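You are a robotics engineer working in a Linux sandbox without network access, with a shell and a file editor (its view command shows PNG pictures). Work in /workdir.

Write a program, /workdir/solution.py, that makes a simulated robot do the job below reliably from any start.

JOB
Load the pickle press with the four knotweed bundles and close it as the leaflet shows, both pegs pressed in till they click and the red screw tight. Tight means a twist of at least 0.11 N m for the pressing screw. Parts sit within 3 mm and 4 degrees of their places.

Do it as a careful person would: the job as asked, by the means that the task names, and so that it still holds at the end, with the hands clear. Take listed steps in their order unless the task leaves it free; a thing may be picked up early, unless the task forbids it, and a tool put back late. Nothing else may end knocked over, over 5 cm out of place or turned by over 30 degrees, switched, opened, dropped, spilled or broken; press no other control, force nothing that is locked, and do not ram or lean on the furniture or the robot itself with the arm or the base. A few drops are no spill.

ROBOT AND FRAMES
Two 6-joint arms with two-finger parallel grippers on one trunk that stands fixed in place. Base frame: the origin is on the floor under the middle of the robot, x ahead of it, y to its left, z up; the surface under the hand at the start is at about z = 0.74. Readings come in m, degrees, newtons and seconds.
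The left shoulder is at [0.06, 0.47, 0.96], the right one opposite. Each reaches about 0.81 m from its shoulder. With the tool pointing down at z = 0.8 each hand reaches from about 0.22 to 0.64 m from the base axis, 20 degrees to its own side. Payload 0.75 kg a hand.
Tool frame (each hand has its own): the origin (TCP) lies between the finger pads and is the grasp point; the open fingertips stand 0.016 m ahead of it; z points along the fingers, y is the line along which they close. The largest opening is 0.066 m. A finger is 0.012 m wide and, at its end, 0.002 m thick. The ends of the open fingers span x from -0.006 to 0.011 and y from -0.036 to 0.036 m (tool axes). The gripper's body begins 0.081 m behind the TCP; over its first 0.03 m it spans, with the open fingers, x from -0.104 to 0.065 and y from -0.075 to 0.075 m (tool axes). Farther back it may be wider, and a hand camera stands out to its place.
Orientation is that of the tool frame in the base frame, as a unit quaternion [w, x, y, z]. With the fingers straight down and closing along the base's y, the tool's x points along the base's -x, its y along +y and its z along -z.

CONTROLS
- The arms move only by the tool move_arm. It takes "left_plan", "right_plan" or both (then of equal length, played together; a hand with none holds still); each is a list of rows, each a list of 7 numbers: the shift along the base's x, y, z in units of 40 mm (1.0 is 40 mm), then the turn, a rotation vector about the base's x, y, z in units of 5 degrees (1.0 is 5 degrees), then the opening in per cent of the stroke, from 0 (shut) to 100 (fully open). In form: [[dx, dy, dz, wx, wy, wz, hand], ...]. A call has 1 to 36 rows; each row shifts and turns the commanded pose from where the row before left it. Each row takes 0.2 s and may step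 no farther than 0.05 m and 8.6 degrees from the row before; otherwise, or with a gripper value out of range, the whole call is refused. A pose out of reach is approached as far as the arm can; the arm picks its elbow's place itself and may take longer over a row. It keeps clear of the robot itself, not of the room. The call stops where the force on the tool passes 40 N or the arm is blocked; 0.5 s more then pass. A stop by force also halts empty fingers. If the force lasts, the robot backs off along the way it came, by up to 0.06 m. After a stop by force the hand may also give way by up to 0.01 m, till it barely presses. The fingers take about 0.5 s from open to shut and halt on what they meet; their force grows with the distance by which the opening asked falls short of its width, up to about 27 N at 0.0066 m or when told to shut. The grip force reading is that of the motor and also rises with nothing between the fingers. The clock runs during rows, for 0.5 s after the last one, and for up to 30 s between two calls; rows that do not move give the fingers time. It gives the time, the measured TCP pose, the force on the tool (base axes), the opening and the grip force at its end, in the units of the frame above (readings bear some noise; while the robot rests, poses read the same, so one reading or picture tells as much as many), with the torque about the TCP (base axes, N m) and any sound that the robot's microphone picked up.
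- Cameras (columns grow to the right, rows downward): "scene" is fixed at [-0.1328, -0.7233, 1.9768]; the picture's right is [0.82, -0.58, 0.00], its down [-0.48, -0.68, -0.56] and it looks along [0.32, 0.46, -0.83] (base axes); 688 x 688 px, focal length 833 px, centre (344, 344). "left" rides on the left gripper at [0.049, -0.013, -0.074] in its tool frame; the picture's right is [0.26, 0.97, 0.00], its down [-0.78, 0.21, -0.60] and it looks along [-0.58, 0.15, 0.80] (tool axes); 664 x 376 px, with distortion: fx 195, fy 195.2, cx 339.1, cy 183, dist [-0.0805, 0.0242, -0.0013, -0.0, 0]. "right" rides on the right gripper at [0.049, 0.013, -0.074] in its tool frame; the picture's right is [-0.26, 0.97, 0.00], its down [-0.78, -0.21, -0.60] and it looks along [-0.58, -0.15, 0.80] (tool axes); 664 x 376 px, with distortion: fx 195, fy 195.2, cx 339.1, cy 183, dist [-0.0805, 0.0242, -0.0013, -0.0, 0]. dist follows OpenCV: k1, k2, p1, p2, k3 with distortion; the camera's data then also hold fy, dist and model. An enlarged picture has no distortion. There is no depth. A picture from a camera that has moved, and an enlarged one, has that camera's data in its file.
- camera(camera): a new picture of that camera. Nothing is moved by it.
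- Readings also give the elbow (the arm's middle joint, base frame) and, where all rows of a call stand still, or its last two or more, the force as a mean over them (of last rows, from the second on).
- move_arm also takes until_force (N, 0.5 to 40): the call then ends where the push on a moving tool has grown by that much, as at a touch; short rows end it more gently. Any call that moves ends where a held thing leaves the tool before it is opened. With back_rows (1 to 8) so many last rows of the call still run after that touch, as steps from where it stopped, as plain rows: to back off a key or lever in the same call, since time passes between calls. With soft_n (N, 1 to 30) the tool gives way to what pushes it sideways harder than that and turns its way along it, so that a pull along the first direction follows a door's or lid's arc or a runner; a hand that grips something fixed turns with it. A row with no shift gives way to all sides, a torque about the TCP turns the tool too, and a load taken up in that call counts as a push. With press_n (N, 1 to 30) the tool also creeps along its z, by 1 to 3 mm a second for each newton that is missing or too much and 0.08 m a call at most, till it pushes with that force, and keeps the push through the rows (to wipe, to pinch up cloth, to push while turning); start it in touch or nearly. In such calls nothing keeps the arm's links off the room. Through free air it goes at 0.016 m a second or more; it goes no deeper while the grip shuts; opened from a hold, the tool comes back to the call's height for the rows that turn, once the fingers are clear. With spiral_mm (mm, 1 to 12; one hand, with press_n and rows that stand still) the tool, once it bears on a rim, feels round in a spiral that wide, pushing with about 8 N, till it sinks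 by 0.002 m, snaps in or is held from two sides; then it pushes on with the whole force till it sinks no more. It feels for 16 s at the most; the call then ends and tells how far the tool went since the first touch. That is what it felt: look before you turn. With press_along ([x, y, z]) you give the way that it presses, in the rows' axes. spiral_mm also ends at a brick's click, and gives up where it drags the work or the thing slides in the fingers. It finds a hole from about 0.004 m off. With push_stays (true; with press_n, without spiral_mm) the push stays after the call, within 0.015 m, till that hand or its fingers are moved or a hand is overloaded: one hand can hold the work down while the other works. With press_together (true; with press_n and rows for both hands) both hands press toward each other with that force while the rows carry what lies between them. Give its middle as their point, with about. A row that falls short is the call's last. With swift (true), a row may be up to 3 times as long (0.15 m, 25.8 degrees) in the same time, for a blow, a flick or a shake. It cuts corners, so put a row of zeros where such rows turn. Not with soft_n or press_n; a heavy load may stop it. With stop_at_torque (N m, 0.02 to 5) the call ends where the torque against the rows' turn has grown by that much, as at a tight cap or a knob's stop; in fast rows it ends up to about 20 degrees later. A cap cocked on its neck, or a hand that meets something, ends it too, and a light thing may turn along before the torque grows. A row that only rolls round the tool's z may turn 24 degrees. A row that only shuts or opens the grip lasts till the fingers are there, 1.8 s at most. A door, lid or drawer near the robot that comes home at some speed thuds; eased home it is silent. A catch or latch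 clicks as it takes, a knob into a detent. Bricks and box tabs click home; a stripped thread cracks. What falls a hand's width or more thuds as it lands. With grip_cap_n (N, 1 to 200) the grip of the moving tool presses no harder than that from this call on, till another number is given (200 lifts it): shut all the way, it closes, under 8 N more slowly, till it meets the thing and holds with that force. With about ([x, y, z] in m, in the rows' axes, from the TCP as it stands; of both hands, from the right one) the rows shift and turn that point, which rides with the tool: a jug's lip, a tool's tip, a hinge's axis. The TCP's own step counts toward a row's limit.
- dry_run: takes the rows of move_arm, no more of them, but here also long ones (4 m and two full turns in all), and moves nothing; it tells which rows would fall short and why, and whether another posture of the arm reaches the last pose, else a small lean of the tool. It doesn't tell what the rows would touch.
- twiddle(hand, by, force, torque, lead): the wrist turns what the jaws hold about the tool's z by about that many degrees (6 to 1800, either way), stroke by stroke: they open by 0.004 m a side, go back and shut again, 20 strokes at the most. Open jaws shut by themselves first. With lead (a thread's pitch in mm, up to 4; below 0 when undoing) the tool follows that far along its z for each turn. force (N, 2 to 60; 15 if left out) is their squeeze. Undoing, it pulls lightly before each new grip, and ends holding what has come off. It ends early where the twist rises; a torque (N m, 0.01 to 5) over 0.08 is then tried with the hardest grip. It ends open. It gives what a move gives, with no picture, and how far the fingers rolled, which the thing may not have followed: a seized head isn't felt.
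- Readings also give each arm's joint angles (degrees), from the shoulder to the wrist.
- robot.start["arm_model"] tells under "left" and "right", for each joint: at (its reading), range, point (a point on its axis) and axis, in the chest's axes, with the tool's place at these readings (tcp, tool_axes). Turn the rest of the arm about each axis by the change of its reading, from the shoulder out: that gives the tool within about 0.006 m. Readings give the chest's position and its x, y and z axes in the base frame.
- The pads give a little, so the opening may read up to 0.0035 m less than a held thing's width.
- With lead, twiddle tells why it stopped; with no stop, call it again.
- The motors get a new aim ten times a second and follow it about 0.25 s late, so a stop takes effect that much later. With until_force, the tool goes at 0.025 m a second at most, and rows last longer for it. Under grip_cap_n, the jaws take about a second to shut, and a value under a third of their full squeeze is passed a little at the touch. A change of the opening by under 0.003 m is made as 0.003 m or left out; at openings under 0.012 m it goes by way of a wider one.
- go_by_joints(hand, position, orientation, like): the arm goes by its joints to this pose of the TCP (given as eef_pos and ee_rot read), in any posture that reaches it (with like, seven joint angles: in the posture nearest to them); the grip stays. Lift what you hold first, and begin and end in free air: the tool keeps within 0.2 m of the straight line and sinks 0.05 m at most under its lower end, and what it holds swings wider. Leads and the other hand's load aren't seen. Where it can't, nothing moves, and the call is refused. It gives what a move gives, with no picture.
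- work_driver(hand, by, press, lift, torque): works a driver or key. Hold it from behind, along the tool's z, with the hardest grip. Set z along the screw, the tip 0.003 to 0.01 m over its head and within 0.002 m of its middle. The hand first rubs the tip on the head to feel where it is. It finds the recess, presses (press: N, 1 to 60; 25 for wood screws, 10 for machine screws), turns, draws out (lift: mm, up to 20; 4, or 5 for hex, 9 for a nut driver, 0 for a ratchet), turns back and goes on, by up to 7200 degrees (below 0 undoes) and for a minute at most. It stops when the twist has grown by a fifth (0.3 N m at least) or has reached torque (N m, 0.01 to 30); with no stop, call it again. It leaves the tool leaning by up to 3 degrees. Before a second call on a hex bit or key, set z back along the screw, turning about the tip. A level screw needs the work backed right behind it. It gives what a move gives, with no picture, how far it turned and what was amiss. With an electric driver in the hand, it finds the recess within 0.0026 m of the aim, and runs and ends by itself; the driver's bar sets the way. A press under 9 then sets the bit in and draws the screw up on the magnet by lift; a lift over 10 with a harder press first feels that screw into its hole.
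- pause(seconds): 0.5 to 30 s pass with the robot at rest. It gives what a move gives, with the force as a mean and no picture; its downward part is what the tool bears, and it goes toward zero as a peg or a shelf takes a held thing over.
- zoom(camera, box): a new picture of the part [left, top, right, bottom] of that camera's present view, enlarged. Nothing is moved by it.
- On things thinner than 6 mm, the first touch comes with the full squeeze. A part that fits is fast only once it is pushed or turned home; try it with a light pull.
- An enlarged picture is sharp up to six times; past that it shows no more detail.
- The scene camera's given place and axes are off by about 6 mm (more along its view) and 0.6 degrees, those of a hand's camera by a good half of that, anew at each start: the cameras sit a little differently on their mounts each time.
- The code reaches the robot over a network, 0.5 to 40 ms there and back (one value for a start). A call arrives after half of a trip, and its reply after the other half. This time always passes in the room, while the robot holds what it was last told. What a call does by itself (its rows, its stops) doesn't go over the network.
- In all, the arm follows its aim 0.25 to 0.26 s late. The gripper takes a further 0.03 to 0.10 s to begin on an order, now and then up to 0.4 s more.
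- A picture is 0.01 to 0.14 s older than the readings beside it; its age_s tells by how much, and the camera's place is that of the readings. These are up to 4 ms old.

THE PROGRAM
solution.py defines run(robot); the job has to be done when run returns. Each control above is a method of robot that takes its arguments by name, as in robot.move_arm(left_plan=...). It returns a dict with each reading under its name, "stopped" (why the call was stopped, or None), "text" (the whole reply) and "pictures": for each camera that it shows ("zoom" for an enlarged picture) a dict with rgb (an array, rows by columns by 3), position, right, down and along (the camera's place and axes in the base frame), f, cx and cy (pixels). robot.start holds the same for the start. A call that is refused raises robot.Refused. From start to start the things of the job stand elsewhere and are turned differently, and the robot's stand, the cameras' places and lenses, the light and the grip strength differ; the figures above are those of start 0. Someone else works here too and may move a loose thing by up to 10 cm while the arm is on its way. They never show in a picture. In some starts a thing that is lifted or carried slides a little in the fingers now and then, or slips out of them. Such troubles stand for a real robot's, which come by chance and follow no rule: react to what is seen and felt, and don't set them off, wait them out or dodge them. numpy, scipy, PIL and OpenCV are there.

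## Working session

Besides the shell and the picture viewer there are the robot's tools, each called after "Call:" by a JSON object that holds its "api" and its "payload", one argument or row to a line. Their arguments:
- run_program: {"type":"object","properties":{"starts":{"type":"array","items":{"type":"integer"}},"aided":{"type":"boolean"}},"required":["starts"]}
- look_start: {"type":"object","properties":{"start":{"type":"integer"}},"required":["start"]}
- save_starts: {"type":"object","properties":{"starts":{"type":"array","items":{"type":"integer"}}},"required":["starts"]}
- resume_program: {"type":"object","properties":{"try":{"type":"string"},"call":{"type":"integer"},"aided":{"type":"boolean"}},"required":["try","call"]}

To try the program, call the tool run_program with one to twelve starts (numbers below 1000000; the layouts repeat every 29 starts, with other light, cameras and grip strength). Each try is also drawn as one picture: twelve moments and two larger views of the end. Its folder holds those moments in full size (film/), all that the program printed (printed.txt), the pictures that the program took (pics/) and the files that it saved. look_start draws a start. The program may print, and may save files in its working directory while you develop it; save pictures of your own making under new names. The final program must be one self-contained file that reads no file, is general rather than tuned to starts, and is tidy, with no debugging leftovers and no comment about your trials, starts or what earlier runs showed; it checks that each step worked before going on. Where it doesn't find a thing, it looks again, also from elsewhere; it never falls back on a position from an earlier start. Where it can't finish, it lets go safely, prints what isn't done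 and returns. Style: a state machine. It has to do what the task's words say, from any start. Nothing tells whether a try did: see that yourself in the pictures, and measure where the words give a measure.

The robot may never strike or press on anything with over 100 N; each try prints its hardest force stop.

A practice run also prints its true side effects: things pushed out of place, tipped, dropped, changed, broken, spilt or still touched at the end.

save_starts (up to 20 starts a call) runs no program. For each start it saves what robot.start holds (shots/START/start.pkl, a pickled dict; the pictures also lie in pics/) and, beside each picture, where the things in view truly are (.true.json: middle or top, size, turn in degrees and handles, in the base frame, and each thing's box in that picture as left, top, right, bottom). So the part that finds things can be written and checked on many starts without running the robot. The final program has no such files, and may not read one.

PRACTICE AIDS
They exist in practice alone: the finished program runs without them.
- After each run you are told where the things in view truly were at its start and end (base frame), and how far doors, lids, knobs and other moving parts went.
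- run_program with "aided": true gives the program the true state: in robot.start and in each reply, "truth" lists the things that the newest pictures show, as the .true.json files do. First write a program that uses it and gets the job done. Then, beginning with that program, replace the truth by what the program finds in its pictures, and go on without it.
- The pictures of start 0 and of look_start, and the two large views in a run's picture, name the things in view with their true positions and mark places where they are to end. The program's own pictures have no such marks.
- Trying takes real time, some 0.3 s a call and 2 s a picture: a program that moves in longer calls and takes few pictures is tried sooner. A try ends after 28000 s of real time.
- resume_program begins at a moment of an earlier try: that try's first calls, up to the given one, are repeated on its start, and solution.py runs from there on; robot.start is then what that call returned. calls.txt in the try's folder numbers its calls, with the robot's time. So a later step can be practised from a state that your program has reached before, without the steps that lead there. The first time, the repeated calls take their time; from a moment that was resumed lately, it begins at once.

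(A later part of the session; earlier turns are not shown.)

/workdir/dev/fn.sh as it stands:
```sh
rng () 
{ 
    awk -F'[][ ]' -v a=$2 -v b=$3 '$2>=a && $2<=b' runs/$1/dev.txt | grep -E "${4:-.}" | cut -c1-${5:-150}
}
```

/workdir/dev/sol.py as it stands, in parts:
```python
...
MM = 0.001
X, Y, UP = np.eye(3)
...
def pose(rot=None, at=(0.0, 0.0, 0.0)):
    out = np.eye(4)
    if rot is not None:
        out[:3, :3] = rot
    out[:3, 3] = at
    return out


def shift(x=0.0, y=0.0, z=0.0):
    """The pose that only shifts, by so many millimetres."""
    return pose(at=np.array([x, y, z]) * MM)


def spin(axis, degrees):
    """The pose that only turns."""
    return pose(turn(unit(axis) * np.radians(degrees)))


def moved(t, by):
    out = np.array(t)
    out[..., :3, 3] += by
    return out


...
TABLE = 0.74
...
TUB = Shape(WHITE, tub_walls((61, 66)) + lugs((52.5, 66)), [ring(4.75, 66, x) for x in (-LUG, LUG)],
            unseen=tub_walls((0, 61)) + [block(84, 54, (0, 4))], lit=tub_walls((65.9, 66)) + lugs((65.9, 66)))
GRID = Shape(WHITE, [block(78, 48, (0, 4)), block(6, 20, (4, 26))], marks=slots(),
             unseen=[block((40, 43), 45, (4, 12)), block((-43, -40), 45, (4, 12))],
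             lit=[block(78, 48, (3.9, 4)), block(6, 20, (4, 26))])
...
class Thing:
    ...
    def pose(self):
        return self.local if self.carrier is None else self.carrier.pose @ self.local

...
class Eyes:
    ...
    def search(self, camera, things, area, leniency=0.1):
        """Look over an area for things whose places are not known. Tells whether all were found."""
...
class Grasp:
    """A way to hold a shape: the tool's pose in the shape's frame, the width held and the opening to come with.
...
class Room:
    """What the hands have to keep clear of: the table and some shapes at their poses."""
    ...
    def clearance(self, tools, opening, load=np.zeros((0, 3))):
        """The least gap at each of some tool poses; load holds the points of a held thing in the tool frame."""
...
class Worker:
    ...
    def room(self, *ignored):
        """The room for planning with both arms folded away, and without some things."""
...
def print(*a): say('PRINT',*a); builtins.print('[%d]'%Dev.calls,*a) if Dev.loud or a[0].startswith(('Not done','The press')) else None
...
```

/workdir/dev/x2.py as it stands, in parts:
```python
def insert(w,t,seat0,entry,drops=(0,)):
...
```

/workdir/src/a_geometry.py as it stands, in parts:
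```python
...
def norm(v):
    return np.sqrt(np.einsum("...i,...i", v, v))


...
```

```bash
cd /workdir; cat > dev/fin.py <<'EOF'
import re,glob,sys,numpy as np
for pre in sys.argv[1:]:
  for d in sorted(glob.glob(f'/workdir/runs/{pre}_start*')):
    L=[l for l in open(d+'/dev.txt') if ' ALL ' in l or 'FINAL' in l]
    last=[l for l in L if l.count('B(')==4]
    if not last: continue
    def errs(l):
        B=np.array(sorted((float(a),float(b)) for a,b in re.findall(r'B\((\S+) (\S+)',l))); return B-[[-60.5,0],[-23,0],[23,0],[60.5,0]]
    E=np.mean([errs(l) for l in last[-2:]],0); g=re.search(r'G\((\S+) (\S+)',last[-1]).groups()
    print(d[-11:].replace('_start','/').strip('s/'),'max %.1f'%np.linalg.norm(E,axis=1).max(),' '.join('(%.1f %.1f)'%tuple(e) for e in E),'G',*g)
EOF
python3 dev/fin.py 055 056 057 058
```

```text
055/17 max 2.3 (1.1 -0.4) (-2.0 -1.1) (0.4 -0.8) (-0.8 -0.1) G 2.0 -1.0
055/20 max 2.5 (-0.5 -0.5) (-1.5 -0.5) (-1.0 0.0) (-2.0 -1.5) G -1.0 -0.0
055/22 max 1.3 (-0.2 0.0) (0.9 1.0) (-0.2 -0.0) (0.7 -0.6) G -0.2 -1.0
055/23 max 1.0 (0.5 0.6) (-0.4 -0.2) (-0.4 0.9) (-0.0 -0.3) G 1.6 -1.5
056/0 max 1.6 (-0.6 0.9) (-0.5 0.2) (-1.0 1.3) (-0.4 -0.9) G 0.1 -1.0
056/19 max 2.6 (0.7 -1.6) (-0.1 -2.6) (1.6 -2.1) (1.8 -0.3) G 1.9 -0.7
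056/21 max 2.1 (2.1 -0.6) (0.3 -0.4) (-0.6 1.5) (0.0 -0.1) G 0.0 0.0
056/24 max 3.5 (0.5 1.1) (1.0 0.8) (1.0 0.2) (3.5 -0.2) G 0.0 0.0
056/25 max 2.1 (-1.6 -1.3) (-0.8 -0.4) (0.3 -0.4) (-1.1 0.6) G -0.8 0.5
056/26 max 2.2 (-1.4 1.7) (-0.5 0.4) (0.1 1.2) (1.6 -0.2) G -2.0 0.1
056/28 max 3.4 (1.5 0.2) (-1.3 0.5) (2.2 -1.1) (3.2 0.9) G 1.4 1.7
057/1 max 2.1 (1.5 1.5) (0.0 0.7) (0.0 -0.2) (-0.5 1.0) G -1.0 1.0
057/16 max 3.8 (2.3 -0.3) (0.6 1.5) (3.6 1.4) (2.9 1.3) G 2.2 -0.6
057/19 max 3.2 (2.0 -2.2) (-0.5 -1.4) (2.4 -2.0) (2.5 1.5) G 2.6 1.2
057/2 max 3.2 (2.4 1.0) (0.0 -0.5) (-0.4 -2.0) (1.7 -2.8) G -1.1 0.9
057/24 max 2.5 (2.0 1.5) (-0.5 -0.8) (1.0 0.3) (2.0 0.5) G 1.0 -0.0
057/25 max 2.1 (-0.6 -0.9) (1.5 0.6) (1.2 -0.0) (-2.0 0.7) G 0.0 0.0
057/27 max 1.9 (-0.6 -1.8) (-0.6 -0.1) (0.1 0.5) (-0.3 0.2) G 0.0 0.0
058/1 max 1.9 (1.4 0.2) (0.4 -0.6) (0.5 -0.9) (-1.8 0.4) G 0.0 0.0
058/13 max 2.2 (-1.1 -1.9) (-0.6 -0.7) (-0.4 0.2) (-1.9 0.9) G 0.0 0.0
058/16 max 3.3 (1.0 0.6) (-2.3 -0.5) (2.2 -0.6) (2.9 -1.6) G 1.2 -0.7
058/19 max 1.5 (-0.6 -1.0) (-1.5 -0.3) (1.0 0.8) (-0.5 -0.1) G -1.0 -1.0
058/24 max 1.9 (-1.1 0.4) (-1.6 1.1) (0.0 0.3) (1.6 -0.8) G -1.1 0.9
058/5 max 1.7 (-1.2 0.2) (1.3 1.0) (-0.6 1.6) (-1.3 0.2) G 0.0 0.0
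058/8 max 1.2 (-1.0 0.5) (0.0 0.8) (0.0 1.2) (0.5 0.6) G 0.0 0.0
```

```bash
cd /workdir; cat src/d_arm.py; cat src/c_vision.py
```

```text
# ---------------------------------------------------------------- arms

class Setback(Exception):
    """A step did not go as planned."""


class Slide(Setback):
    """A held thing has moved in the fingers, so that its way has to be planned anew."""


class Arm:
    """One arm. Postures are (waist, upper arm's rise, elbow bend, forearm roll, wrist pitch, wrist roll) in degrees.

    All poses here are in terms of the arm's readings. Its joints are soft and stick, so each is aimed past its
    goal by what it sags and by the band of its friction, on the side towards which it moves.
    """

    UPPER_ARM, FOREARM, HAND = 0.3059, 0.300, 0.1997
    OPEN = 0.066
    LOWEST = np.array([-170, 14, 22, -165, 14, -170])
    HIGHEST = np.array([170, 170, 158, 165, 120, 170])
    BANDS = np.array([0.15, 0.65, 0.35, 0.15, 0.2, 0.2])
    LEAST_TRAVEL = np.array([0.35, 0.5, 0.5, 0.5, 0.5, 0.5])
    STIFFNESS = np.radians([103, 270, 225, 43, 115, 10])  # N m for each degree that a joint trails its aim
    WEIGHTS = np.array([6.5, 2.5, 2.5])  # N, as if borne at the elbow, the wrist and the TCP

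    def __init__(self, robot, side):
        self.robot, self.side = robot, side
        self.shoulder = np.add(robot.start["chest position"], robot.start["arm_model"][side]["point"][1])
        self.trim, self.heard = np.zeros(6), ""
        self.note(robot.start)
        self.opening, self.trouble = self.width, None
        self.resync()

    def postures(self, poses):
        """Postures for tool poses; not a number where a pose is out of reach."""
        across, along = poses[..., :3, 0], poses[..., :3, 2]
        wrist = poses[..., :3, 3] - self.HAND * along - self.shoulder
        reach, upper, fore = norm(wrist), self.UPPER_ARM, self.FOREARM
        with np.errstate(invalid="ignore"):
            rise = np.arcsin(wrist[..., 2] / reach)
            up = rise + np.arccos((reach ** 2 + upper ** 2 - fore ** 2) / (2 * reach * upper))
            down = rise - np.arccos((reach ** 2 + fore ** 2 - upper ** 2) / (2 * reach * fore))
        waist = np.arctan2(wrist[..., 1], wrist[..., 0])
        ahead, left, above = self._forearm_axes(waist, down)
        roll = np.arctan2((along * left).sum(-1), -(along * above).sum(-1))
        pitch = np.arccos(np.clip((along * ahead).sum(-1), -1, 1))
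        hinge = np.cos(roll)[..., None] * left + np.sin(roll)[..., None] * above
        twist = np.arctan2((across * hinge).sum(-1), -(across * np.cross(along, hinge)).sum(-1))
        return np.degrees(np.stack([waist, up, up - down, roll, pitch, twist], -1))

    @staticmethod
    def _forearm_axes(waist, rise):
        ahead = np.stack([np.cos(rise) * np.cos(waist), np.cos(rise) * np.sin(waist), np.sin(rise)], -1)
        left = np.stack([-np.sin(waist), np.cos(waist), 0 * waist], -1)
        return ahead, left, np.cross(ahead, left)

    def joints(self, postures):
        """Places of the elbow and the wrist."""
        waist, up, bend = np.moveaxis(np.radians(postures)[..., :3], -1, 0)
        elbow = self.shoulder + self.UPPER_ARM * self._forearm_axes(waist, up)[0]
        return elbow, elbow + self.FOREARM * self._forearm_axes(waist, up - bend)[0]

    def poses(self, postures):
        waist, up, bend, roll, pitch, twist = np.moveaxis(np.radians(postures), -1, 0)
        ahead, left, above = self._forearm_axes(waist, up - bend)
        roll, pitch, twist = roll[..., None], pitch[..., None], twist[..., None]
        hinge = np.cos(roll) * left + np.sin(roll) * above
        along = np.cos(pitch) * ahead + np.sin(pitch) * np.cross(hinge, ahead)
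        across = np.sin(twist) * hinge - np.cos(twist) * np.cross(along, hinge)
        out = np.zeros(np.shape(waist) + (4, 4))
        out[..., :3, :] = np.stack([across, np.cross(along, across), along,
                                    self.joints(postures)[1] + self.HAND * along], -1)
        out[..., 3, 3] = 1
        return out

    def slack(self, postures):
        """Degrees left to the nearest joint limit; negative where a posture is not to be had."""
        return np.nan_to_num(np.minimum(postures - self.LOWEST, self.HIGHEST - postures).min(-1), nan=-99)

    def note(self, reply):
        w, x, y, z = reply[self.side + "_ee_rot"]
        self.tool = pose(Rotation.from_quat([x, y, z, w]).as_matrix(), reply[self.side + "_eef_pos"])
        self.posture = self.postures(self.tool)
        self.width = reply[self.side + "_width"]
        self.force = np.array(reply[self.side + "_ft_force"])
        self.moment = np.array(reply[self.side + "_moment"])
        self.heard += str(reply.get("heard") or "")
        self.reply = reply

    def _aim_for(self, posture):
        nearby = posture + 0.1 * np.eye(7, 6)
        energy = self.WEIGHTS @ np.array([*self.joints(nearby), self.poses(nearby)[:, :3, 3]])[..., 2]
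        sag = (energy[:6] - energy[6]) / np.radians(0.1) / self.STIFFNESS
        return posture + sag + self.trim + self.sides * self.BANDS

    def resync(self):
        """Ask for the pose in which the arm stands, since the robot may have another one in mind."""
        self.commanded, self.aim, self.goal, self.sides = self.tool, self.posture, self.posture, np.zeros(6)
        aim = self._aim_for(self.goal)
        asked = self.poses(aim)
        with suppress(self.robot.Refused):
            self.note(self.robot.go_by_joints(
                hand=self.side, position=asked[:3, 3].tolist(), like=self.reply[self.side + "_joint angles"],
                orientation=np.roll(Rotation.from_matrix(asked[:3, :3]).as_quat(), 1).tolist()))
            self.commanded, self.aim = asked, aim

    def _row(self, target):
        """The row from the commanded pose to target, in the steps to which the robot rounds."""
        step = twist_to(self.commanded, target)
        metres, degrees = np.round(step[:3], 4), np.round(np.degrees(step[3:]), 1)
        self.commanded = nudged(self.commanded, np.r_[metres, np.radians(degrees)])
        return [*(metres / 0.04).tolist(), *(degrees / 5).tolist(),
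                float(np.clip(100 * self.opening / self.OPEN, 0, 100))]

    def _play(self, rows, **guards):
        for first in range(0, len(rows), 36):
            self.note(self.robot.move_arm(**{self.side + "_plan": rows[first:first + 36]}, **guards))
            self.trouble = self.reply["stopped"] or ("out of reach" if "out of reach" in self.reply["text"] else None)
            if self.trouble or "press_n" in guards:
                self.resync()
            if self.trouble:
                return False
        return True

    def follow(self, path, pace=0.03, **guards):
        """Go through postures, at most pace metres a row. Tells whether it got through unstopped."""
        aims = [self.aim]
        for posture in path:
            self.sides = np.where(abs(posture - self.goal) > 0.03, np.sign(posture - self.goal), self.sides)
            self.goal = np.array(posture)
            aim = self._aim_for(self.goal)
            between = self.poses(np.linspace(aims[-1], aim, 9))
            distance, angle = 8 * np.max([gap(a, b) for a, b in zip(between, between[1:])], axis=0)
            count = int(max(distance / pace, angle / 6, abs(aim - aims[-1]).max() / 8)) + 1
            aims += list(np.linspace(aims[-1], aim, count + 1)[1:])
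        self.aim = aims[-1]
        return self._play([self._row(target) for target in self.poses(np.array(aims[1:]))], **guards)

    def straight(self, start, target, step=0.015):
        """Postures along a straight line, slowing down towards its end."""
        distance, angle = gap(start, target)
        count = int(max(distance / step, angle / 4)) + 1
        shares = np.r_[np.arange(1, count), count - np.array([0.5, 0.2, 0.05, 0, 0])] / count
        path = self.postures(np.array([blend(start, target, share) for share in shares]))
        if self.slack(path).min() < -5:
            raise Setback(f"the {self.side} arm cannot follow the way")
        return list(path)

    def line(self, target, **guards):
        return self.follow(self.straight(self.poses(self.goal), target), **guards)

    def stroke(self, start, target, **guards):
        """Go to start and from there straight to target, with every joint freed from where it stuck."""
        way = self.postures(start) - self.postures(target)
        wind_up = np.where(way < -0.05, -1, 1) * np.maximum(self.LEAST_TRAVEL - abs(way), 0)
        lead_in = self.straight(self.poses(self.goal), start)[:-5] + [self.postures(start) + wind_up] * 2
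        return self.follow(lead_in + self.straight(start, target), **guards)

    def settle(self, start, target, within=0.7 * MM, tries=5):
        """Repeat a stroke through free air, trimming its aim till the readings agree with the target."""
        for attempt in range(tries):
            if not self.stroke(start, target):
                return False
            if norm(self.lag()) > 9 * MM:
                self.trouble = "something is in its way"
                return False
            if norm(self.lag() * [1, 1, 0.5]) < within and gap(self.tool, target)[1] < 1:
                break
            self.trim = np.clip(self.trim + (self.goal - self.posture) * (0.6 if attempt else 0.8), -1.2, 1.2)
        return True

    def push(self, at, forces):
        """Bear on what the tool touches at a pose with some forces (N) in turn."""
        posture = self.postures(at)
        levers = (self.poses(posture + 0.1 * np.eye(6))[:, :3, 3] - at[:3, 3]) / np.radians(0.1)
        return self.follow(np.repeat(posture + forces @ levers.T / self.STIFFNESS, 2, 0))

    def feel(self, way, force, radius):
        """Press along a way, feeling round in a spiral (radius in mm) for a place to sink in."""
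        self._play([self._row(self.commanded)] * 2, press_n=force, spiral_mm=radius, press_along=way.tolist())

    def twist(self, axis, degrees, advance, torque):
        """Turn about and advance (m) along an axis, given as a pose, in one go. Tells whether the torque was met."""
        start = inverse(axis) @ self.commanded
        shares = np.linspace(0, 1, int(np.ceil(degrees / 5)) + 1)[1:]
        self._play([self._row(axis @ moved(spin(UP, share * degrees), share * advance * UP) @ start)
                    for share in shares], stop_at_torque=torque)
        self.resync()
        if self.trouble and "torque" not in self.trouble:
            raise Setback(f"the {self.side} arm was held back: {self.trouble}")
        return bool(self.trouble)

    def lag(self):
        """How far the tool is held back from the pose last asked for."""
        return self.poses(self.goal)[:3, 3] - self.tool[:3, 3]

    def grip(self, opening):
        self.opening = min(opening, self.OPEN)
        self._play([self._row(self.commanded)] * 2)
        return self.width


# ---------------------------------------------------------------- pictures

def camera_pose(picture):
    axes = np.column_stack([picture["right"], picture["down"], picture["along"]])
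    left, _, right = np.linalg.svd(axes)
    return pose(left @ right, picture["position"])


def cross2(a, b):
    return a[..., 0] * b[..., 1] - a[..., 1] * b[..., 0]


class View:
    """A picture without distortion, and the pose of its camera.

    hidden: the mask of pixels not to be heeded; blockers: the (pose, boxes) that may stand in front of what is sought
    twins: the places of other things that look like it
    """

    NEAR = 0.008

    def __init__(self, rgb, focal, centre, camera):
        self.rgb, self.focal, self.centre, self.camera = rgb, focal, np.asarray(centre, float), camera
        self.size = np.array(rgb.shape[1::-1])
        self.log = np.log(cv2.GaussianBlur(rgb.astype(np.float32), (0, 0), 0.8) + 12)
        self.hidden = np.zeros(rgb.shape[:2], np.uint8)
        self.blockers, self.twins = [], []

    @classmethod
    def of(cls, picture, camera):
        return cls(picture["rgb"], picture["f"], (picture["cx"] - 0.5, picture["cy"] - 0.5), camera)

    def coarser(self, focal):
        """This view scaled down so that its focal length is at most the given one."""
        if focal >= self.focal:
            return self
        scale = focal / self.focal
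        rgb = cv2.resize(self.rgb, None, fx=scale, fy=scale, interpolation=cv2.INTER_AREA)
        return View(rgb, focal, (self.centre + 0.5) * scale - 0.5, self.camera)

    def pixels(self, seen):
        """Pixels of points given in the camera's frame."""
        return seen[..., :2] / np.maximum(seen[..., 2:], 1e-4) * self.focal + self.centre

    def project(self, points):
        return self.pixels(apply(inverse(self.camera), points))

    def inside(self, pixels, border=0):
        return ((pixels >= border) & (pixels <= self.size - 1 - border)).all(-1)

    def hull(self, seen):
        """Corners of the outline of a convex piece, in the camera's frame."""
        front, behind = seen[seen[:, 2] >= self.NEAR], seen[seen[:, 2] < self.NEAR]
        if len(front) == 0:
            return None
        if len(behind):
            share = (front[:, None, 2:] - self.NEAR) / (front[:, None, 2:] - behind[None, :, 2:])
            seen = np.vstack([front, (front[:, None] + share * (behind[None] - front[:, None])).reshape(-1, 3)])
        return seen[cv2.convexHull(self.pixels(seen).astype(np.float32), returnPoints=False)[:, 0]]

    def cover(self, solids, at):
        """The mask of what these pieces cover."""
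        mask = np.zeros_like(self.hidden)
        for piece in solids:
            corners = self.hull(apply(inverse(self.camera) @ at, piece))
            if corners is not None:
                fixed = np.round(np.clip(self.pixels(corners), -1e5, 1e5) * 8).astype(np.int32)
                cv2.fillConvexPoly(mask, fixed, 1, shift=3)
        return mask

    def hide(self, solids, at):
        self.hidden |= cv2.dilate(self.cover(solids, at), np.ones((5, 5), np.uint8))

    def blocked(self, points):
        """Which points lie behind one of the blockers."""
        hit = np.zeros(len(points), bool)
        for at, boxes in self.blockers:
            eye = apply(inverse(at), self.camera[:3, 3])
            rays = (apply(inverse(at), points) - eye)[:, None, None] + 1e-9
            shares = (boxes - eye) / rays
            enter, leave = shares.min(2).max(2), shares.max(2).min(2)
            hit |= ((enter < leave) & (leave > 0) & (enter < 1 - 2 * MM / norm(rays[:, 0]))).any(1)
        return hit

    def _walk(self, corners, spacing, stride):
        """Points along a hull, no closer than spacing (pixels) and stride (m), with their outward normals."""
        ends = np.roll(corners, -1, 0)
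        steps = self.pixels(ends) - self.pixels(corners)
        counts = np.minimum(norm(steps) / spacing, norm(ends - corners) / stride) + 1e-9
        starts = np.r_[0, np.cumsum(counts)]
        at = np.arange(0.5, starts[-1])
        i = np.searchsorted(starts, at, "right") - 1
        share = (at - starts[i]) / counts[i]
        return corners[i] + share[:, None] * (ends[i] - corners[i]), unit(steps[i, ::-1] * [1, -1])

    def outline(self, shape, at, spacing=4.0, whole=False):
        """Visible points of a thing's outline (camera frame), their normals, and which are on holes or marks."""
        relative = inverse(self.camera) @ at
        hulls = [h for h in (self.hull(apply(relative, piece)) for piece in shape.solids) if h is not None]
        stride = 0.7 * spacing * norm(relative[:3, 3]) / self.focal
        parts = [np.zeros((0, 6))]
        for corners in hulls:
            seen, normals = self._walk(corners, spacing, stride)
            outside = self.pixels(seen) + 1.5 * normals
            keep = np.ones(len(seen), bool)
            for other in hulls:
                if other is not corners:
                    polygon = self.pixels(other)
                    keep &= (cross2(np.roll(polygon, -1, 0) - polygon, outside[:, None] - polygon) < 0).any(1)
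            parts.append(np.column_stack([seen, normals, np.zeros(len(seen))])[keep])
        for hole in shape.holes:
            seen = apply(relative, hole)
            if relative[:3, 2] @ unit(seen.mean(0)) < -0.3 and seen[:, 2].min() > self.NEAR:
                seen, normals = self._walk(self.hull(seen), spacing / 2, stride / 2)
                parts.append(np.column_stack([seen, -normals, np.ones(len(seen))]))
        seen, ways, facing = np.moveaxis(shape.marks @ relative[:3, :3].T, 1, 0)
        seen = seen + relative[:3, 3]
        normals = unit(self.pixels(seen + MM * ways) - self.pixels(seen))[:, ::-1] * [-1, 1]
        turned_to = ((facing * unit(seen)).sum(1) < -0.3) & (seen[:, 2] > self.NEAR)
        rows = np.vstack(parts + [np.column_stack([seen, normals, np.ones(len(seen))])[turned_to]])
        if not whole and len(rows):
            rows = rows[self.inside(self.pixels(rows[:, :3]), 4)]
            x, y = np.round(self.pixels(rows[:, :3])).astype(int).T
            rows = rows[self.hidden[y, x] == 0]
            rows = rows[~self.blocked(apply(self.camera, rows[:, :3]))]
        return rows[:, :3], rows[:, 3:5], rows[:, 5] > 0

    def edges(self, shape, seen, normals, inner, reach):
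        """Offset along each normal of the likeliest step down in a shape's tones, and that step's strength."""
        steps = np.arange(-int(reach) - 3, int(reach) + 4, dtype=np.float32)
        line = self.pixels(seen)[:, None] + steps[None, :, None] * normals[:, None]
        sideways = np.column_stack([-normals[:, 1], normals[:, 0]])[:, None]
        profile = 0
        for side in (-1, 1, 0):
            grid = (line + side * sideways).astype(np.float32)
            profile = profile + cv2.remap(self.log, grid, None, cv2.INTER_LINEAR, borderMode=cv2.BORDER_REPLICATE) / 3
        change = profile[:, :-2] - profile[:, 2:]
        fall = np.where(inner[:, None], change @ shape.ink, (change @ shape.tones.T).max(-1))
        before, here, after, steps = fall[:, :-2], fall[:, 1:-1], fall[:, 2:], steps[2:-2]
        peak = (here >= before) & (here > after)
        peak &= cv2.remap(self.hidden, grid, None, cv2.INTER_NEAREST)[:, 2:-2] == 0
        merit = peak * np.sqrt(np.clip(here, 0, 0.3)) * np.exp(-0.5 * (steps / (0.8 * reach + 1)) ** 2)
        best = (np.arange(len(seen)), merit.argmax(1))
        bend = np.minimum(before - 2 * here + after, -1e-9)[best]
        offsets = steps[best[1]] + np.clip(0.5 * (before - after)[best] / bend, -0.5, 0.5)
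        return offsets, np.where(merit[best] > 0, here[best], 0)

    def gradients(self, seen, normals, pivot):
        """How far each outline point moves along its normal for a twist of the thing about pivot."""
        depth = seen[:, 2:]
        push = self.focal / depth * np.column_stack([normals, -(normals * seen[:, :2]).sum(1) / depth[:, 0]])
        push = push @ self.camera[:3, :3].T
        return np.column_stack([push, np.cross(apply(self.camera, seen) - pivot, push)])


class Fit:
    """A thing's outline laid on the edges in a view, starting from a guess near its expected pose.

    twist: from the expected pose to the one found; covariance: of that twist
    match: share of the visible outline that lies on edges; shown: share of the outline that is visible
    marked: the match of its holes and marks alone
    """

    REACHES = (12, 8, 5, 3, 2, 2)
    FAINT = 0.03
    INDEPENDENT_POINTS = 40

    def __init__(self, view, shape, expected, prior, guess=None):
        self.view, self.twist = view, np.zeros(6) if guess is None else twist_to(expected, guess)
        self.covariance, self.surprise = prior, 0.0
        self.match = self.marked = self.shown = 0.0
        self.pose = nudged(expected, self.twist)
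        stiffness = np.linalg.inv(prior)
        for reach in self.REACHES:
            seen, normals, inner = view.outline(shape, self.pose)
            if len(seen) < 8:
                return
            slopes = view.gradients(seen, normals, self.pose[:3, 3])
            offsets, strengths = view.edges(shape, seen, normals, inner, reach)
            trust = np.clip(strengths / 0.12, 0, 1) * (strengths > self.FAINT)
            trust *= min(0.5, self.INDEPENDENT_POINTS / len(offsets))
            step = np.zeros(6)
            for scale in reach / np.array([1, 2, 3, 4, 4]):
                weights = trust / (1 + ((offsets - slopes @ step) / max(scale, 1.0)) ** 2) ** 2
                information = slopes.T @ (slopes * weights[:, None]) + stiffness
                step = np.linalg.solve(information, slopes.T @ (weights * offsets) - stiffness @ self.twist)
            self.pose = nudged(self.pose, step)
            self.twist = twist_to(expected, self.pose)
        self.covariance = np.linalg.inv(information)
        hits = (strengths > self.FAINT) & (abs(offsets - slopes @ step) < 1.5)
        self.match, self.marked = hits.mean(), hits[inner].sum() / max(inner.sum(), 8)
        self.shown = len(offsets) / max(len(view.outline(shape, self.pose, whole=True)[0]), 1)
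        self.surprise = np.sqrt(self.twist @ stiffness @ self.twist)

    def merit(self):
        mistaken = any(norm(self.pose[:3, 3] - twin) < 16 * MM for twin in self.view.twins)
        return self.match - 0.01 * self.surprise - 0.8 * max(0.25 - self.shown, 0) - mistaken

    @classmethod
    def best(cls, view, shape, expected, prior, guesses=(None,)):
        return max((cls(view, guise, expected, prior, guess) for guise in shape.guises for guess in guesses),
                   key=cls.merit)


class Sweep:
    """Scores a shape's outline against a view's edges at every place of a lattice on a plane."""

    DIRECTIONS = 24
    UNSEEN = 0.2

    def __init__(self, view, shape, step, distance):
        self.view, self.shape, self.step = view, shape, step
        self.scale = min(1.0, 1.5 * distance / (step * view.focal))
        size = np.maximum(np.round(view.size * self.scale).astype(int), 8)
        self.scale = size / view.size
        colours = cv2.GaussianBlur(cv2.resize(view.log, size, interpolation=cv2.INTER_AREA), (0, 0), 0.8)
        slopes = []
        for tone in np.float32(shape.glance):
            dx, dy = cv2.Sobel(colours @ tone, -1, 1, 0) / 4, cv2.Sobel(colours @ tone, -1, 0, 1) / 4
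            slopes.append((dx, dy) / (np.hypot(dx, dy) + 0.04))
        hidden = cv2.resize(view.hidden * 255, size, interpolation=cv2.INTER_AREA) > 0
        self.answers = []
        for angle in np.arange(self.DIRECTIONS) * 2 * np.pi / self.DIRECTIONS:
            cos, sin = np.float32([np.cos(angle), np.sin(angle)])
            answer = np.max([np.maximum(-cos * dx - sin * dy, 0) for dx, dy in slopes], axis=0) ** 3
            answer[hidden] = self.UNSEEN
            self.answers.append(answer)

    def scores(self, at, axes, cells, points):
        """Mean answer for the pose shifted by -cells..cells steps along each of two axes."""
        view, size = self.view, 2 * cells + 1
        extent = np.ptp(view.project(apply(at, self.shape.points)), axis=0).sum()
        seen, normals, inner = view.outline(self.shape, at, np.clip(extent / points, 1, 50), whole=True)
        seen, normals = seen[~inner], normals[~inner]
        total = np.zeros((size, size), np.float32)
        if len(seen) == 0:
            return total
        pick = np.linspace(0, len(seen) - 1, min(points, len(seen))).astype(int)
        centre = (view.centre + 0.5) * self.scale - 0.5
        lens = np.array([[view.focal * self.scale[0], 0, centre[0]],
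                         [0, view.focal * self.scale[1], centre[1]], [0, 0, 1]])
        strides = lens @ view.camera[:3, :3].T @ np.transpose(axes) * self.step
        corners = seen[pick] @ lens.T - cells * strides.sum(1)
        kinds = np.round(np.arctan2(normals[pick, 1], normals[pick, 0]) / (2 * np.pi) * self.DIRECTIONS).astype(int)
        for corner, kind in zip(corners, kinds % self.DIRECTIONS):
            total += cv2.warpPerspective(self.answers[kind], np.column_stack([strides, corner]), (size, size),
                                         flags=cv2.INTER_LINEAR | cv2.WARP_INVERSE_MAP, borderValue=self.UNSEEN)
        return total / len(pick)

    def peaks(self, poses, axes, span, count=1, points=48, clutter=0.0):
        """The best (score, pose) at separate places within span of any of the poses.

        So much of the mean score round about as clutter tells is taken off.
        """
        cells = int(np.ceil(span / self.step))
        scores = np.array([self.scores(at, axes, cells, points) for at in poses])
        best, found = scores.max(0), []
        if clutter:
            best -= clutter * cv2.GaussianBlur(best, (0, 0), 0.7 * self.shape.radius / self.step)
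        for _ in range(count):
            row, column = np.unravel_index(best.argmax(), best.shape)
            offset = (np.array([column, row]) - cells) * self.step @ np.array(axes)
            found.append((best[row, column], moved(poses[scores[:, row, column].argmax()], offset)))
            cv2.circle(best, (int(column), int(row)), int(np.ceil(0.015 / self.step)), 0, -1)
        return found
```

```bash
cd /workdir; . dev/fn.sh; for r in 056_start24 056_start28 057_start19 057_start2 056_start19; do echo == $r; grep -E 'REVIEW|FINAL|STATE (PLATE|LID)| ALL ' runs/$r/dev.txt | awk '/STATE PLATE/{f=1} {a[NR]=$0} END{for(i=1;i<=NR;i++) if (a[i] ~ /STATE PLATE/ && !k) k=i; for(i=k-8;i<=NR;i++) if (i>=k-1 || a[i] ~ /REVIEW/) print a[i]}' | cut -c1-200 | uniq | head -12; done
```

```text
== 056_start24

[133 192] REVIEW True grid [0.  0.4 4. ] yaw 0.1 tilt 0.1 TRUE [0. 0. 4.] yaw 0 tilt 0
[133 192] ALL G(0.0 0.0 4 y0 t0)
[507 596] REVIEW True bundle [62.7 -0.1 21.6] yaw 1.3 tilt 0.4 TRUE [63.1  0.8 22. ] yaw 2 tilt 0
[507 596] ALL G(1.0 1.0 4 y0 t0) B(63.1 0.8 22 y2 t0)
[586 691] REVIEW True bundle [-59.9   0.9  21.6] yaw -0.2 tilt 0.1 TRUE [-60.    1.1  22. ] yaw 0 tilt 0
[586 691] ALL G(0.0 0.0 4 y0 t0) B(64.0 -0.2 22 y1 t0) B(-60.0 1.1 22 y0 t0)
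[645 765] REVIEW True bundle [23.4 -0.2 21.5] yaw -0.3 tilt 0.1 TRUE [24.   0.2 22. ] yaw -1 tilt 0
[645 765] ALL G(0.0 0.0 4 y0 t0) B(24.0 0.2 22 y-1 t0) B(64.0 -0.2 22 y1 t0) B(-60.0 1.1 22 y0 t0)
[732 866] REVIEW True bundle [-22.5   0.5  21.7] yaw 0.5 tilt 0.1 TRUE [-22.    0.8  22. ] yaw 1 tilt 0
[732 866] ALL G(0.0 0.0 4 y0 t0) B(-22.0 0.8 22 y1 t0) B(24.0 0.2 22 y-1 t0) B(64.0 -0.2 22 y1 t0) B(-60.0 1.1 22 y0 t0)
[738 878] REVIEW True bundle [-22.7   0.6  21.7] yaw 0.8 tilt 0.2 TRUE [-22.    0.8  22. ] yaw 1 tilt 0
== 056_start28
[529 698] REVIEW True bundle [-24.2   0.6  21.7] yaw -0.1 tilt 0.1 TRUE [-24.2   0.8  22. ] yaw 0 tilt 0
[532 698] REVIEW True bundle [62.   1.3 21.6] yaw 0.4 tilt 0.2 TRUE [63.9  1.  22. ] yaw 1 tilt 0
[535 698] REVIEW True bundle [25.4 -0.3 21.6] yaw 0.2 tilt 0.1 TRUE [25.2 -0.9 22. ] yaw 1 tilt 0
[538 698] REVIEW True bundle [-59.8   0.1  21.5] yaw -0.9 tilt 0.1 TRUE [-59.7   0.3  22. ] yaw -1 tilt 0
[538 698] ALL G(1.3 1.8 4 y0 t0) B(63.9 1.0 22 y1 t0) B(-59.7 0.3 22 y-1 t0) B(25.2 -0.9 22 y1 t0) B(-24.2 0.8 22 y0 t0)
[538 698] STATE PLATE t 844 cpu 186
[591 772] REVIEW True plate [ 0.5  0.1 35.2] yaw -0.3 tilt 0.2 TRUE [ 0.   0.  35.5] yaw 0 tilt 0
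[591 772] ALL G(2.3 1.7 4 y0 t0) B(63.9 1.0 22 y1 t0) B(-58.7 0.2 22 y-1 t0) B(25.2 -0.9 22 y1 t0) B(-24.2 0.8 22 y0 t0) P(0.0 0.0 36 y0 t0)
[591 772] STATE LID t 905 cpu 199
[871 1246] FINAL G(1.4 1.7 4 y0 t0) B(63.6 0.8 22 y1 t0) B(-59.2 0.3 22 y-2 t0) B(25.3 -1.3 22 y0 t0) B(-24.5 0.1 22 y0 t0) P(0.0 0.0 36 y-1 t0) L(-1.2 -0.8 60 y0 t0) p(-96.1 -0.0 79 y70 t1) p(96.1 0.
== 057_start19
[415 545] REVIEW False bundle [-58.9  -2.6  21.7] yaw 0.9 tilt 0.1 TRUE [-58.3  -2.2  22. ] yaw 1 tilt 0
[421 552] REVIEW False bundle [-58.8  -2.7  21.7] yaw 1.1 tilt 0.1 TRUE [-58.3  -2.2  22. ] yaw 1 tilt 0
[427 560] REVIEW False bundle [-58.8  -2.7  21.7] yaw 1.0 tilt 0.1 TRUE [-58.3  -2.2  22. ] yaw 1 tilt 0
[433 567] REVIEW False bundle [-58.8  -2.8  21.7] yaw 0.9 tilt 0.1 TRUE [-58.3  -2.2  22. ] yaw 1 tilt 0
[433 567] ALL G(2.6 1.2 4 y0 t0) B(63.3 1.4 22 y1 t0) B(-58.3 -2.2 22 y1 t0) B(24.9 -1.6 22 y1 t0) B(-22.8 -1.3 22 y0 t0)
[433 567] STATE PLATE t 686 cpu 170
[498 653] REVIEW True plate [ 0.3 -0.2 35.3] yaw 0.1 tilt 0.4 TRUE [ 0.9 -0.3 35.5] yaw 0 tilt 0
[498 653] ALL G(2.6 1.2 4 y0 t0) B(63.3 1.4 22 y1 t0) B(-58.3 -2.2 22 y1 t0) B(25.9 -2.0 22 y1 t0) B(-22.8 -1.3 22 y0 t0) P(0.9 -0.3 36 y0 t0)
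[498 653] STATE LID t 769 cpu 184
[515 669] STATE LID t 790 cpu 189
[727 989] FINAL G(2.6 1.2 4 y0 t0) B(62.7 1.6 22 y1 t0) B(-58.7 -2.1 22 y1 t0) B(24.9 -2.1 22 y1 t0) B(-24.1 -1.5 22 y0 t0) P(0.6 -1.3 36 y0 t0) L(-0.9 0.4 60 y0 t0) p(-96.2 0.5 79 y54 t1) p(96.2 -0.5
== 057_start2
[477 640] REVIEW True bundle [-58.2   0.7  21.7] yaw -0.0 tilt 0.0 TRUE [-59.1   0.9  22. ] yaw 0 tilt 123
[479 640] REVIEW True bundle [23.  -1.2 21.7] yaw 0.5 tilt 0.3 TRUE [22.1 -2.2 22. ] yaw -1 tilt 0
[481 640] REVIEW True bundle [-23.1  -0.3  21.7] yaw 0.7 tilt 0.1 TRUE [-23.   -0.8  22. ] yaw 0 tilt 0
[483 640] REVIEW True bundle [62.3 -1.3 21.7] yaw 0.8 tilt 0.2 TRUE [62.1 -2.8 22. ] yaw 0 tilt 0
[483 640] ALL G(-2.0 0.9 4 y0 t0) B(-59.1 0.9 22 y0 t123) B(62.1 -2.8 22 y0 t0) B(-23.0 -0.8 22 y0 t0) B(22.1 -2.2 22 y-1 t0)
[483 640] STATE PLATE t 738 cpu 176
[561 744] REVIEW True plate [-1.   1.3 34.9] yaw 0.4 tilt 0.6 TRUE [-1.   1.  35.5] yaw 0 tilt 0
[561 744] ALL G(-2.0 0.9 4 y0 t0) B(-58.1 1.0 22 y0 t123) B(62.1 -2.8 22 y0 t0) B(-23.0 -0.8 22 y0 t0) B(23.1 -2.2 22 y-1 t0) P(-1.0 1.0 36 y0 t0)
[561 744] STATE LID t 862 cpu 212
[586 796] STATE LID t 896 cpu 217
[903 1289] FINAL G(-1.1 0.9 4 y0 t0) B(-58.1 1.0 22 y-1 t123) B(62.2 -2.7 22 y0 t0) B(-23.0 -0.2 22 y0 t0) B(22.1 -1.8 22 y-1 t0) P(-0.1 1.0 36 y0 t0) L(1.1 -0.9 60 y-1 t0) p(-95.2 1.0 79 y50 t0) p(96
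== 056_start19

[125 167] REVIEW True grid [-0.2  1.6  4. ] yaw -0.1 tilt 0.1 TRUE [-0.6  1.3  4. ] yaw 0 tilt 0
[125 167] ALL G(-0.6 1.3 4 y0 t0)
[262 314] REVIEW True bundle [61.   1.7 22.1] yaw 0.6 tilt 0.6 TRUE [62.   1.9 22. ] yaw 2 tilt 0
[262 314] ALL G(-0.3 2.2 4 y0 t0) B(62.0 1.9 22 y2 t0)
[320 388] REVIEW True bundle [-61.3   0.2  21.5] yaw -2.4 tilt 0.1 TRUE [-61.4  -0.   22. ] yaw -4 tilt 0
[320 388] ALL G(-0.6 1.3 4 y0 t0) B(61.7 1.0 22 y2 t0) B(-61.4 -0.0 22 y-4 t0)
[368 451] REVIEW True bundle [22.8 -0.4 21.8] yaw 0.6 tilt 0.2 TRUE [23.1 -0.5 22. ] yaw 1 tilt 0
[368 451] ALL G(-0.6 1.3 4 y0 t0) B(61.7 1.0 22 y2 t0) B(-61.4 -0.0 22 y-4 t0) B(23.1 -0.5 22 y1 t0)
[419 525] REVIEW False bundle [-23.2  -2.5  21.6] yaw 0.8 tilt 0.2 TRUE [-23.1  -2.6  22. ] yaw 1 tilt 0
[419 525] ALL G(1.9 -0.7 4 y0 t0) B(62.3 -0.3 22 y2 t0) B(-59.8 -1.6 22 y-3 t0) B(24.6 -2.1 22 y1 t0) B(-23.1 -2.6 22 y1 t0)
[804 1151] FINAL G(1.9 -0.7 4 y0 t0) B(62.3 -0.3 22 y2 t0) B(-59.8 -1.6 22 y-3 t0) B(24.6 -2.1 22 y1 t0) B(-23.1 -2.6 22 y1 t0)
```

```bash
cd /workdir; cat > dev/t34.py <<'EOF'
import sys; sys.path.insert(0,'/workdir/dev'); import os; os.chdir('/tmp')
from sol import *
from builtins import print
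home=pose(at=TABLE*UP)
tub=Room([(TUB,home)]); grid=Room([(GRID,home@shift(z=4))])
def cl(room,tool,w): return room.clearance(np.array([tool]),w)[0]*1000
for back in (4,2,0):
  for roll in (-6,0,6):
    for yaw,side in ((90,1),(90,-1),(-90,1),(-90,-1)):
        g=Grasp((0,0,0),back,27.3,35,yaw,0,23*side,6*side,31.5)
        T=home@shift(60.5,0,21.7)@spin(Y,roll)@g.tool
        if T[0,2]<0.1 or yaw<0: continue
        print('back',back,'roll',roll,'tilt %.0f'%np.degrees(np.arcsin(T[0,2])),'bundle flat tilt', roll)
        for drop in (0,3,5,8,11):
            print('   drop',drop,' | '.join('x%+.1f tub %.1f grid %.1f'%(dx,cl(tub,moved(T,np.array([dx,0,drop])*MM),g.freed),cl(grid,moved(T,np.array([dx,0,drop])*MM),g.freed)) for dx in (-2,0,2)))
EOF
python3 dev/t34.py
cat > dev/t35.py <<'EOF'
import re,glob,sys,numpy as np
num=r'\[\s*(-?[\d.]+)\s+(-?[\d.]+)\s+(-?[\d.]+)\s*\]'
R={'first':[],'all':[]}
for pre in sys.argv[1:]:
  for d in sorted(glob.glob(f'/workdir/runs/{pre}_start*')):
    laid=False; seen=set()
    for l in open(d+'/dev.txt'):
        if 'LAID' in l: laid=True
        m=re.search(r'REVIEW (\w+) bundle '+num+r' yaw (\S+).*TRUE '+num+r' yaw (\S+)',l)
        if m:
            v=np.array(m.groups()[1:],float); s=np.sign(v[0]); key=(laid,tuple(v[4:6]))
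            if key not in seen: R['first' if laid else 'all'].append([abs(v[0])>42,s*(v[0]-v[4]),v[0]-v[4],v[1]-v[5],v[3]-v[7]])
            seen.add(key); laid=False
for k,v in R.items():
    v=np.array(v)
    for o in (0,1):
        w=v[v[:,0]==o,1:]; print(k,'outer' if o else 'inner',len(w),'mean',w.mean(0).round(2),'sd',w.std(0).round(2),'max',abs(w).max(0).round(1))
EOF
python3 dev/t35.py 055 056 057 058
```

```text
back 4 roll -6 tilt 29 bundle flat tilt -6
   drop 0 x-2.0 tub 4.4 grid -1.5 | x+0.0 tub 2.4 grid -1.7 | x+2.0 tub 0.4 grid -0.9
   drop 3 x-2.0 tub 4.4 grid -1.1 | x+0.0 tub 2.4 grid 0.2 | x+2.0 tub 0.4 grid 1.4
   drop 5 x-2.0 tub 4.4 grid 0.5 | x+0.0 tub 2.4 grid 1.7 | x+2.0 tub 0.4 grid 3.0
   drop 8 x-2.0 tub 4.4 grid 2.8 | x+0.0 tub 2.4 grid 4.0 | x+2.0 tub 0.4 grid 5.3
   drop 11 x-2.0 tub 4.4 grid 5.1 | x+0.0 tub 2.4 grid 6.4 | x+2.0 tub 0.4 grid 7.6
back 4 roll 0 tilt 23 bundle flat tilt 0
   drop 0 x-2.0 tub 3.9 grid -0.5 | x+0.0 tub 1.9 grid -1.2 | x+2.0 tub -0.1 grid 0.2
   drop 3 x-2.0 tub 3.9 grid -0.5 | x+0.0 tub 1.9 grid 0.9 | x+2.0 tub -0.1 grid 2.3
   drop 5 x-2.0 tub 3.9 grid 0.9 | x+0.0 tub 1.9 grid 2.3 | x+2.0 tub -0.1 grid 3.7
   drop 8 x-2.0 tub 3.9 grid 3.0 | x+0.0 tub 1.9 grid 4.4 | x+2.0 tub -0.1 grid 5.8
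   drop 11 x-2.0 tub 3.9 grid 5.3 | x+0.0 tub 1.9 grid 6.5 | x+2.0 tub -0.1 grid 8.0
back 4 roll 6 tilt 17 bundle flat tilt 6
   drop 0 x-2.0 tub 0.1 grid -0.5 | x+0.0 tub -1.9 grid -0.4 | x+2.0 tub -3.9 grid 1.1
   drop 3 x-2.0 tub 0.3 grid -0.1 | x+0.0 tub -1.7 grid 1.5 | x+2.0 tub -3.6 grid 3.0
   drop 5 x-2.0 tub 0.5 grid 1.7 | x+0.0 tub -1.5 grid 2.7 | x+2.0 tub -3.5 grid 4.3
   drop 8 x-2.0 tub 0.8 grid 4.6 | x+0.0 tub -1.2 grid 4.6 | x+2.0 tub -3.2 grid 6.1
   drop 11 x-2.0 tub 1.0 grid 7.2 | x+0.0 tub -1.0 grid 6.9 | x+2.0 tub -3.0 grid 8.0
back 2 roll -6 tilt 29 bundle flat tilt -6
   drop 0 x-2.0 tub 5.3 grid -0.8 | x+0.0 tub 3.3 grid -1.4 | x+2.0 tub 1.3 grid -0.1
   drop 3 x-2.0 tub 5.3 grid -0.3 | x+0.0 tub 3.3 grid 0.9 | x+2.0 tub 1.3 grid 2.2
   drop 5 x-2.0 tub 5.3 grid 1.2 | x+0.0 tub 3.3 grid 2.5 | x+2.0 tub 1.3 grid 3.7
   drop 8 x-2.0 tub 5.3 grid 3.5 | x+0.0 tub 3.3 grid 4.8 | x+2.0 tub 1.3 grid 6.0
   drop 11 x-2.0 tub 5.3 grid 5.8 | x+0.0 tub 3.3 grid 7.1 | x+2.0 tub 1.3 grid 8.4
back 2 roll 0 tilt 23 bundle flat tilt 0
   drop 0 x-2.0 tub 4.7 grid -0.5 | x+0.0 tub 2.7 grid -0.5 | x+2.0 tub 0.7 grid 1.0
   drop 3 x-2.0 tub 4.7 grid 0.2 | x+0.0 tub 2.7 grid 1.7 | x+2.0 tub 0.7 grid 3.1
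   drop 5 x-2.0 tub 4.7 grid 1.8 | x+0.0 tub 2.7 grid 3.1 | x+2.0 tub 0.7 grid 4.5
   drop 8 x-2.0 tub 4.7 grid 4.6 | x+0.0 tub 2.7 grid 5.2 | x+2.0 tub 0.7 grid 6.6
   drop 11 x-2.0 tub 4.7 grid 7.3 | x+0.0 tub 2.7 grid 7.3 | x+2.0 tub 0.7 grid 8.7
back 2 roll 6 tilt 17 bundle flat tilt 6
   drop 0 x-2.0 tub 0.8 grid -0.6 | x+0.0 tub -1.2 grid 0.3 | x+2.0 tub -3.1 grid 1.9
   drop 3 x-2.0 tub 1.1 grid 1.7 | x+0.0 tub -0.9 grid 2.2 | x+2.0 tub -2.9 grid 3.7
   drop 5 x-2.0 tub 1.2 grid 3.7 | x+0.0 tub -0.7 grid 3.4 | x+2.0 tub -2.7 grid 5.0
   drop 8 x-2.0 tub 1.5 grid 6.1 | x+0.0 tub -0.5 grid 6.0 | x+2.0 tub -2.5 grid 6.9
   drop 11 x-2.0 tub 1.7 grid 8.6 | x+0.0 tub -0.2 grid 8.9 | x+2.0 tub -2.2 grid 8.7
back 0 roll -6 tilt 29 bundle flat tilt -6
   drop 0 x-2.0 tub 6.3 grid -0.4 | x+0.0 tub 4.3 grid -0.7 | x+2.0 tub 2.3 grid 0.6
   drop 3 x-2.0 tub 6.3 grid 0.4 | x+0.0 tub 4.3 grid 1.7 | x+2.0 tub 2.3 grid 2.9
   drop 5 x-2.0 tub 6.3 grid 1.9 | x+0.0 tub 4.3 grid 3.2 | x+2.0 tub 2.3 grid 4.5
   drop 8 x-2.0 tub 6.3 grid 4.5 | x+0.0 tub 4.3 grid 5.5 | x+2.0 tub 2.3 grid 6.8
   drop 11 x-2.0 tub 6.3 grid 7.1 | x+0.0 tub 4.3 grid 7.8 | x+2.0 tub 2.3 grid 9.1
back 0 roll 0 tilt 23 bundle flat tilt 0
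   drop 0 x-2.0 tub 5.5 grid -0.7 | x+0.0 tub 3.5 grid 0.3 | x+2.0 tub 1.5 grid 1.7
   drop 3 x-2.0 tub 5.5 grid 1.9 | x+0.0 tub 3.5 grid 2.4 | x+2.0 tub 1.5 grid 3.8
   drop 5 x-2.0 tub 5.5 grid 3.8 | x+0.0 tub 3.5 grid 3.8 | x+2.0 tub 1.5 grid 5.2
   drop 8 x-2.0 tub 5.5 grid 6.6 | x+0.0 tub 3.5 grid 5.9 | x+2.0 tub 1.5 grid 7.3
   drop 11 x-2.0 tub 5.5 grid 8.7 | x+0.0 tub 3.5 grid 8.5 | x+2.0 tub 1.5 grid 9.4
back 0 roll 6 tilt 17 bundle flat tilt 6
   drop 0 x-2.0 tub 1.6 grid 0.6 | x+0.0 tub -0.4 grid 1.1 | x+2.0 tub -2.4 grid 2.6
   drop 3 x-2.0 tub 1.8 grid 3.6 | x+0.0 tub -0.2 grid 3.2 | x+2.0 tub -2.2 grid 4.5
   drop 5 x-2.0 tub 2.0 grid 5.0 | x+0.0 tub -0.0 grid 5.1 | x+2.0 tub -2.0 grid 5.7
   drop 8 x-2.0 tub 2.2 grid 7.7 | x+0.0 tub 0.2 grid 8.0 | x+2.0 tub -1.7 grid 7.6
   drop 11 x-2.0 tub 2.5 grid 10.6 | x+0.0 tub 0.5 grid 10.3 | x+2.0 tub -1.5 grid 10.3
first inner 53 mean [ 0.05  0.05 -0.03 -0.08] sd [0.46 0.46 0.56 0.42] max [1.1 1.1 1.3 1. ]
first outer 58 mean [-0.24  0.14  0.05 -0.2 ] sd [0.46 0.5  0.61 0.56] max [1.2 1.2 1.9 1.6]
all inner 50 mean [ 0.01 -0.04  0.23 -0.07] sd [0.52 0.52 0.6  0.55] max [1.2 1.2 1.5 1.5]
all outer 53 mean [-0.23 -0.05  0.2  -0.09] sd [0.57 0.61 0.54 0.45] max [1.9 1.9 1.5 1.1]
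```

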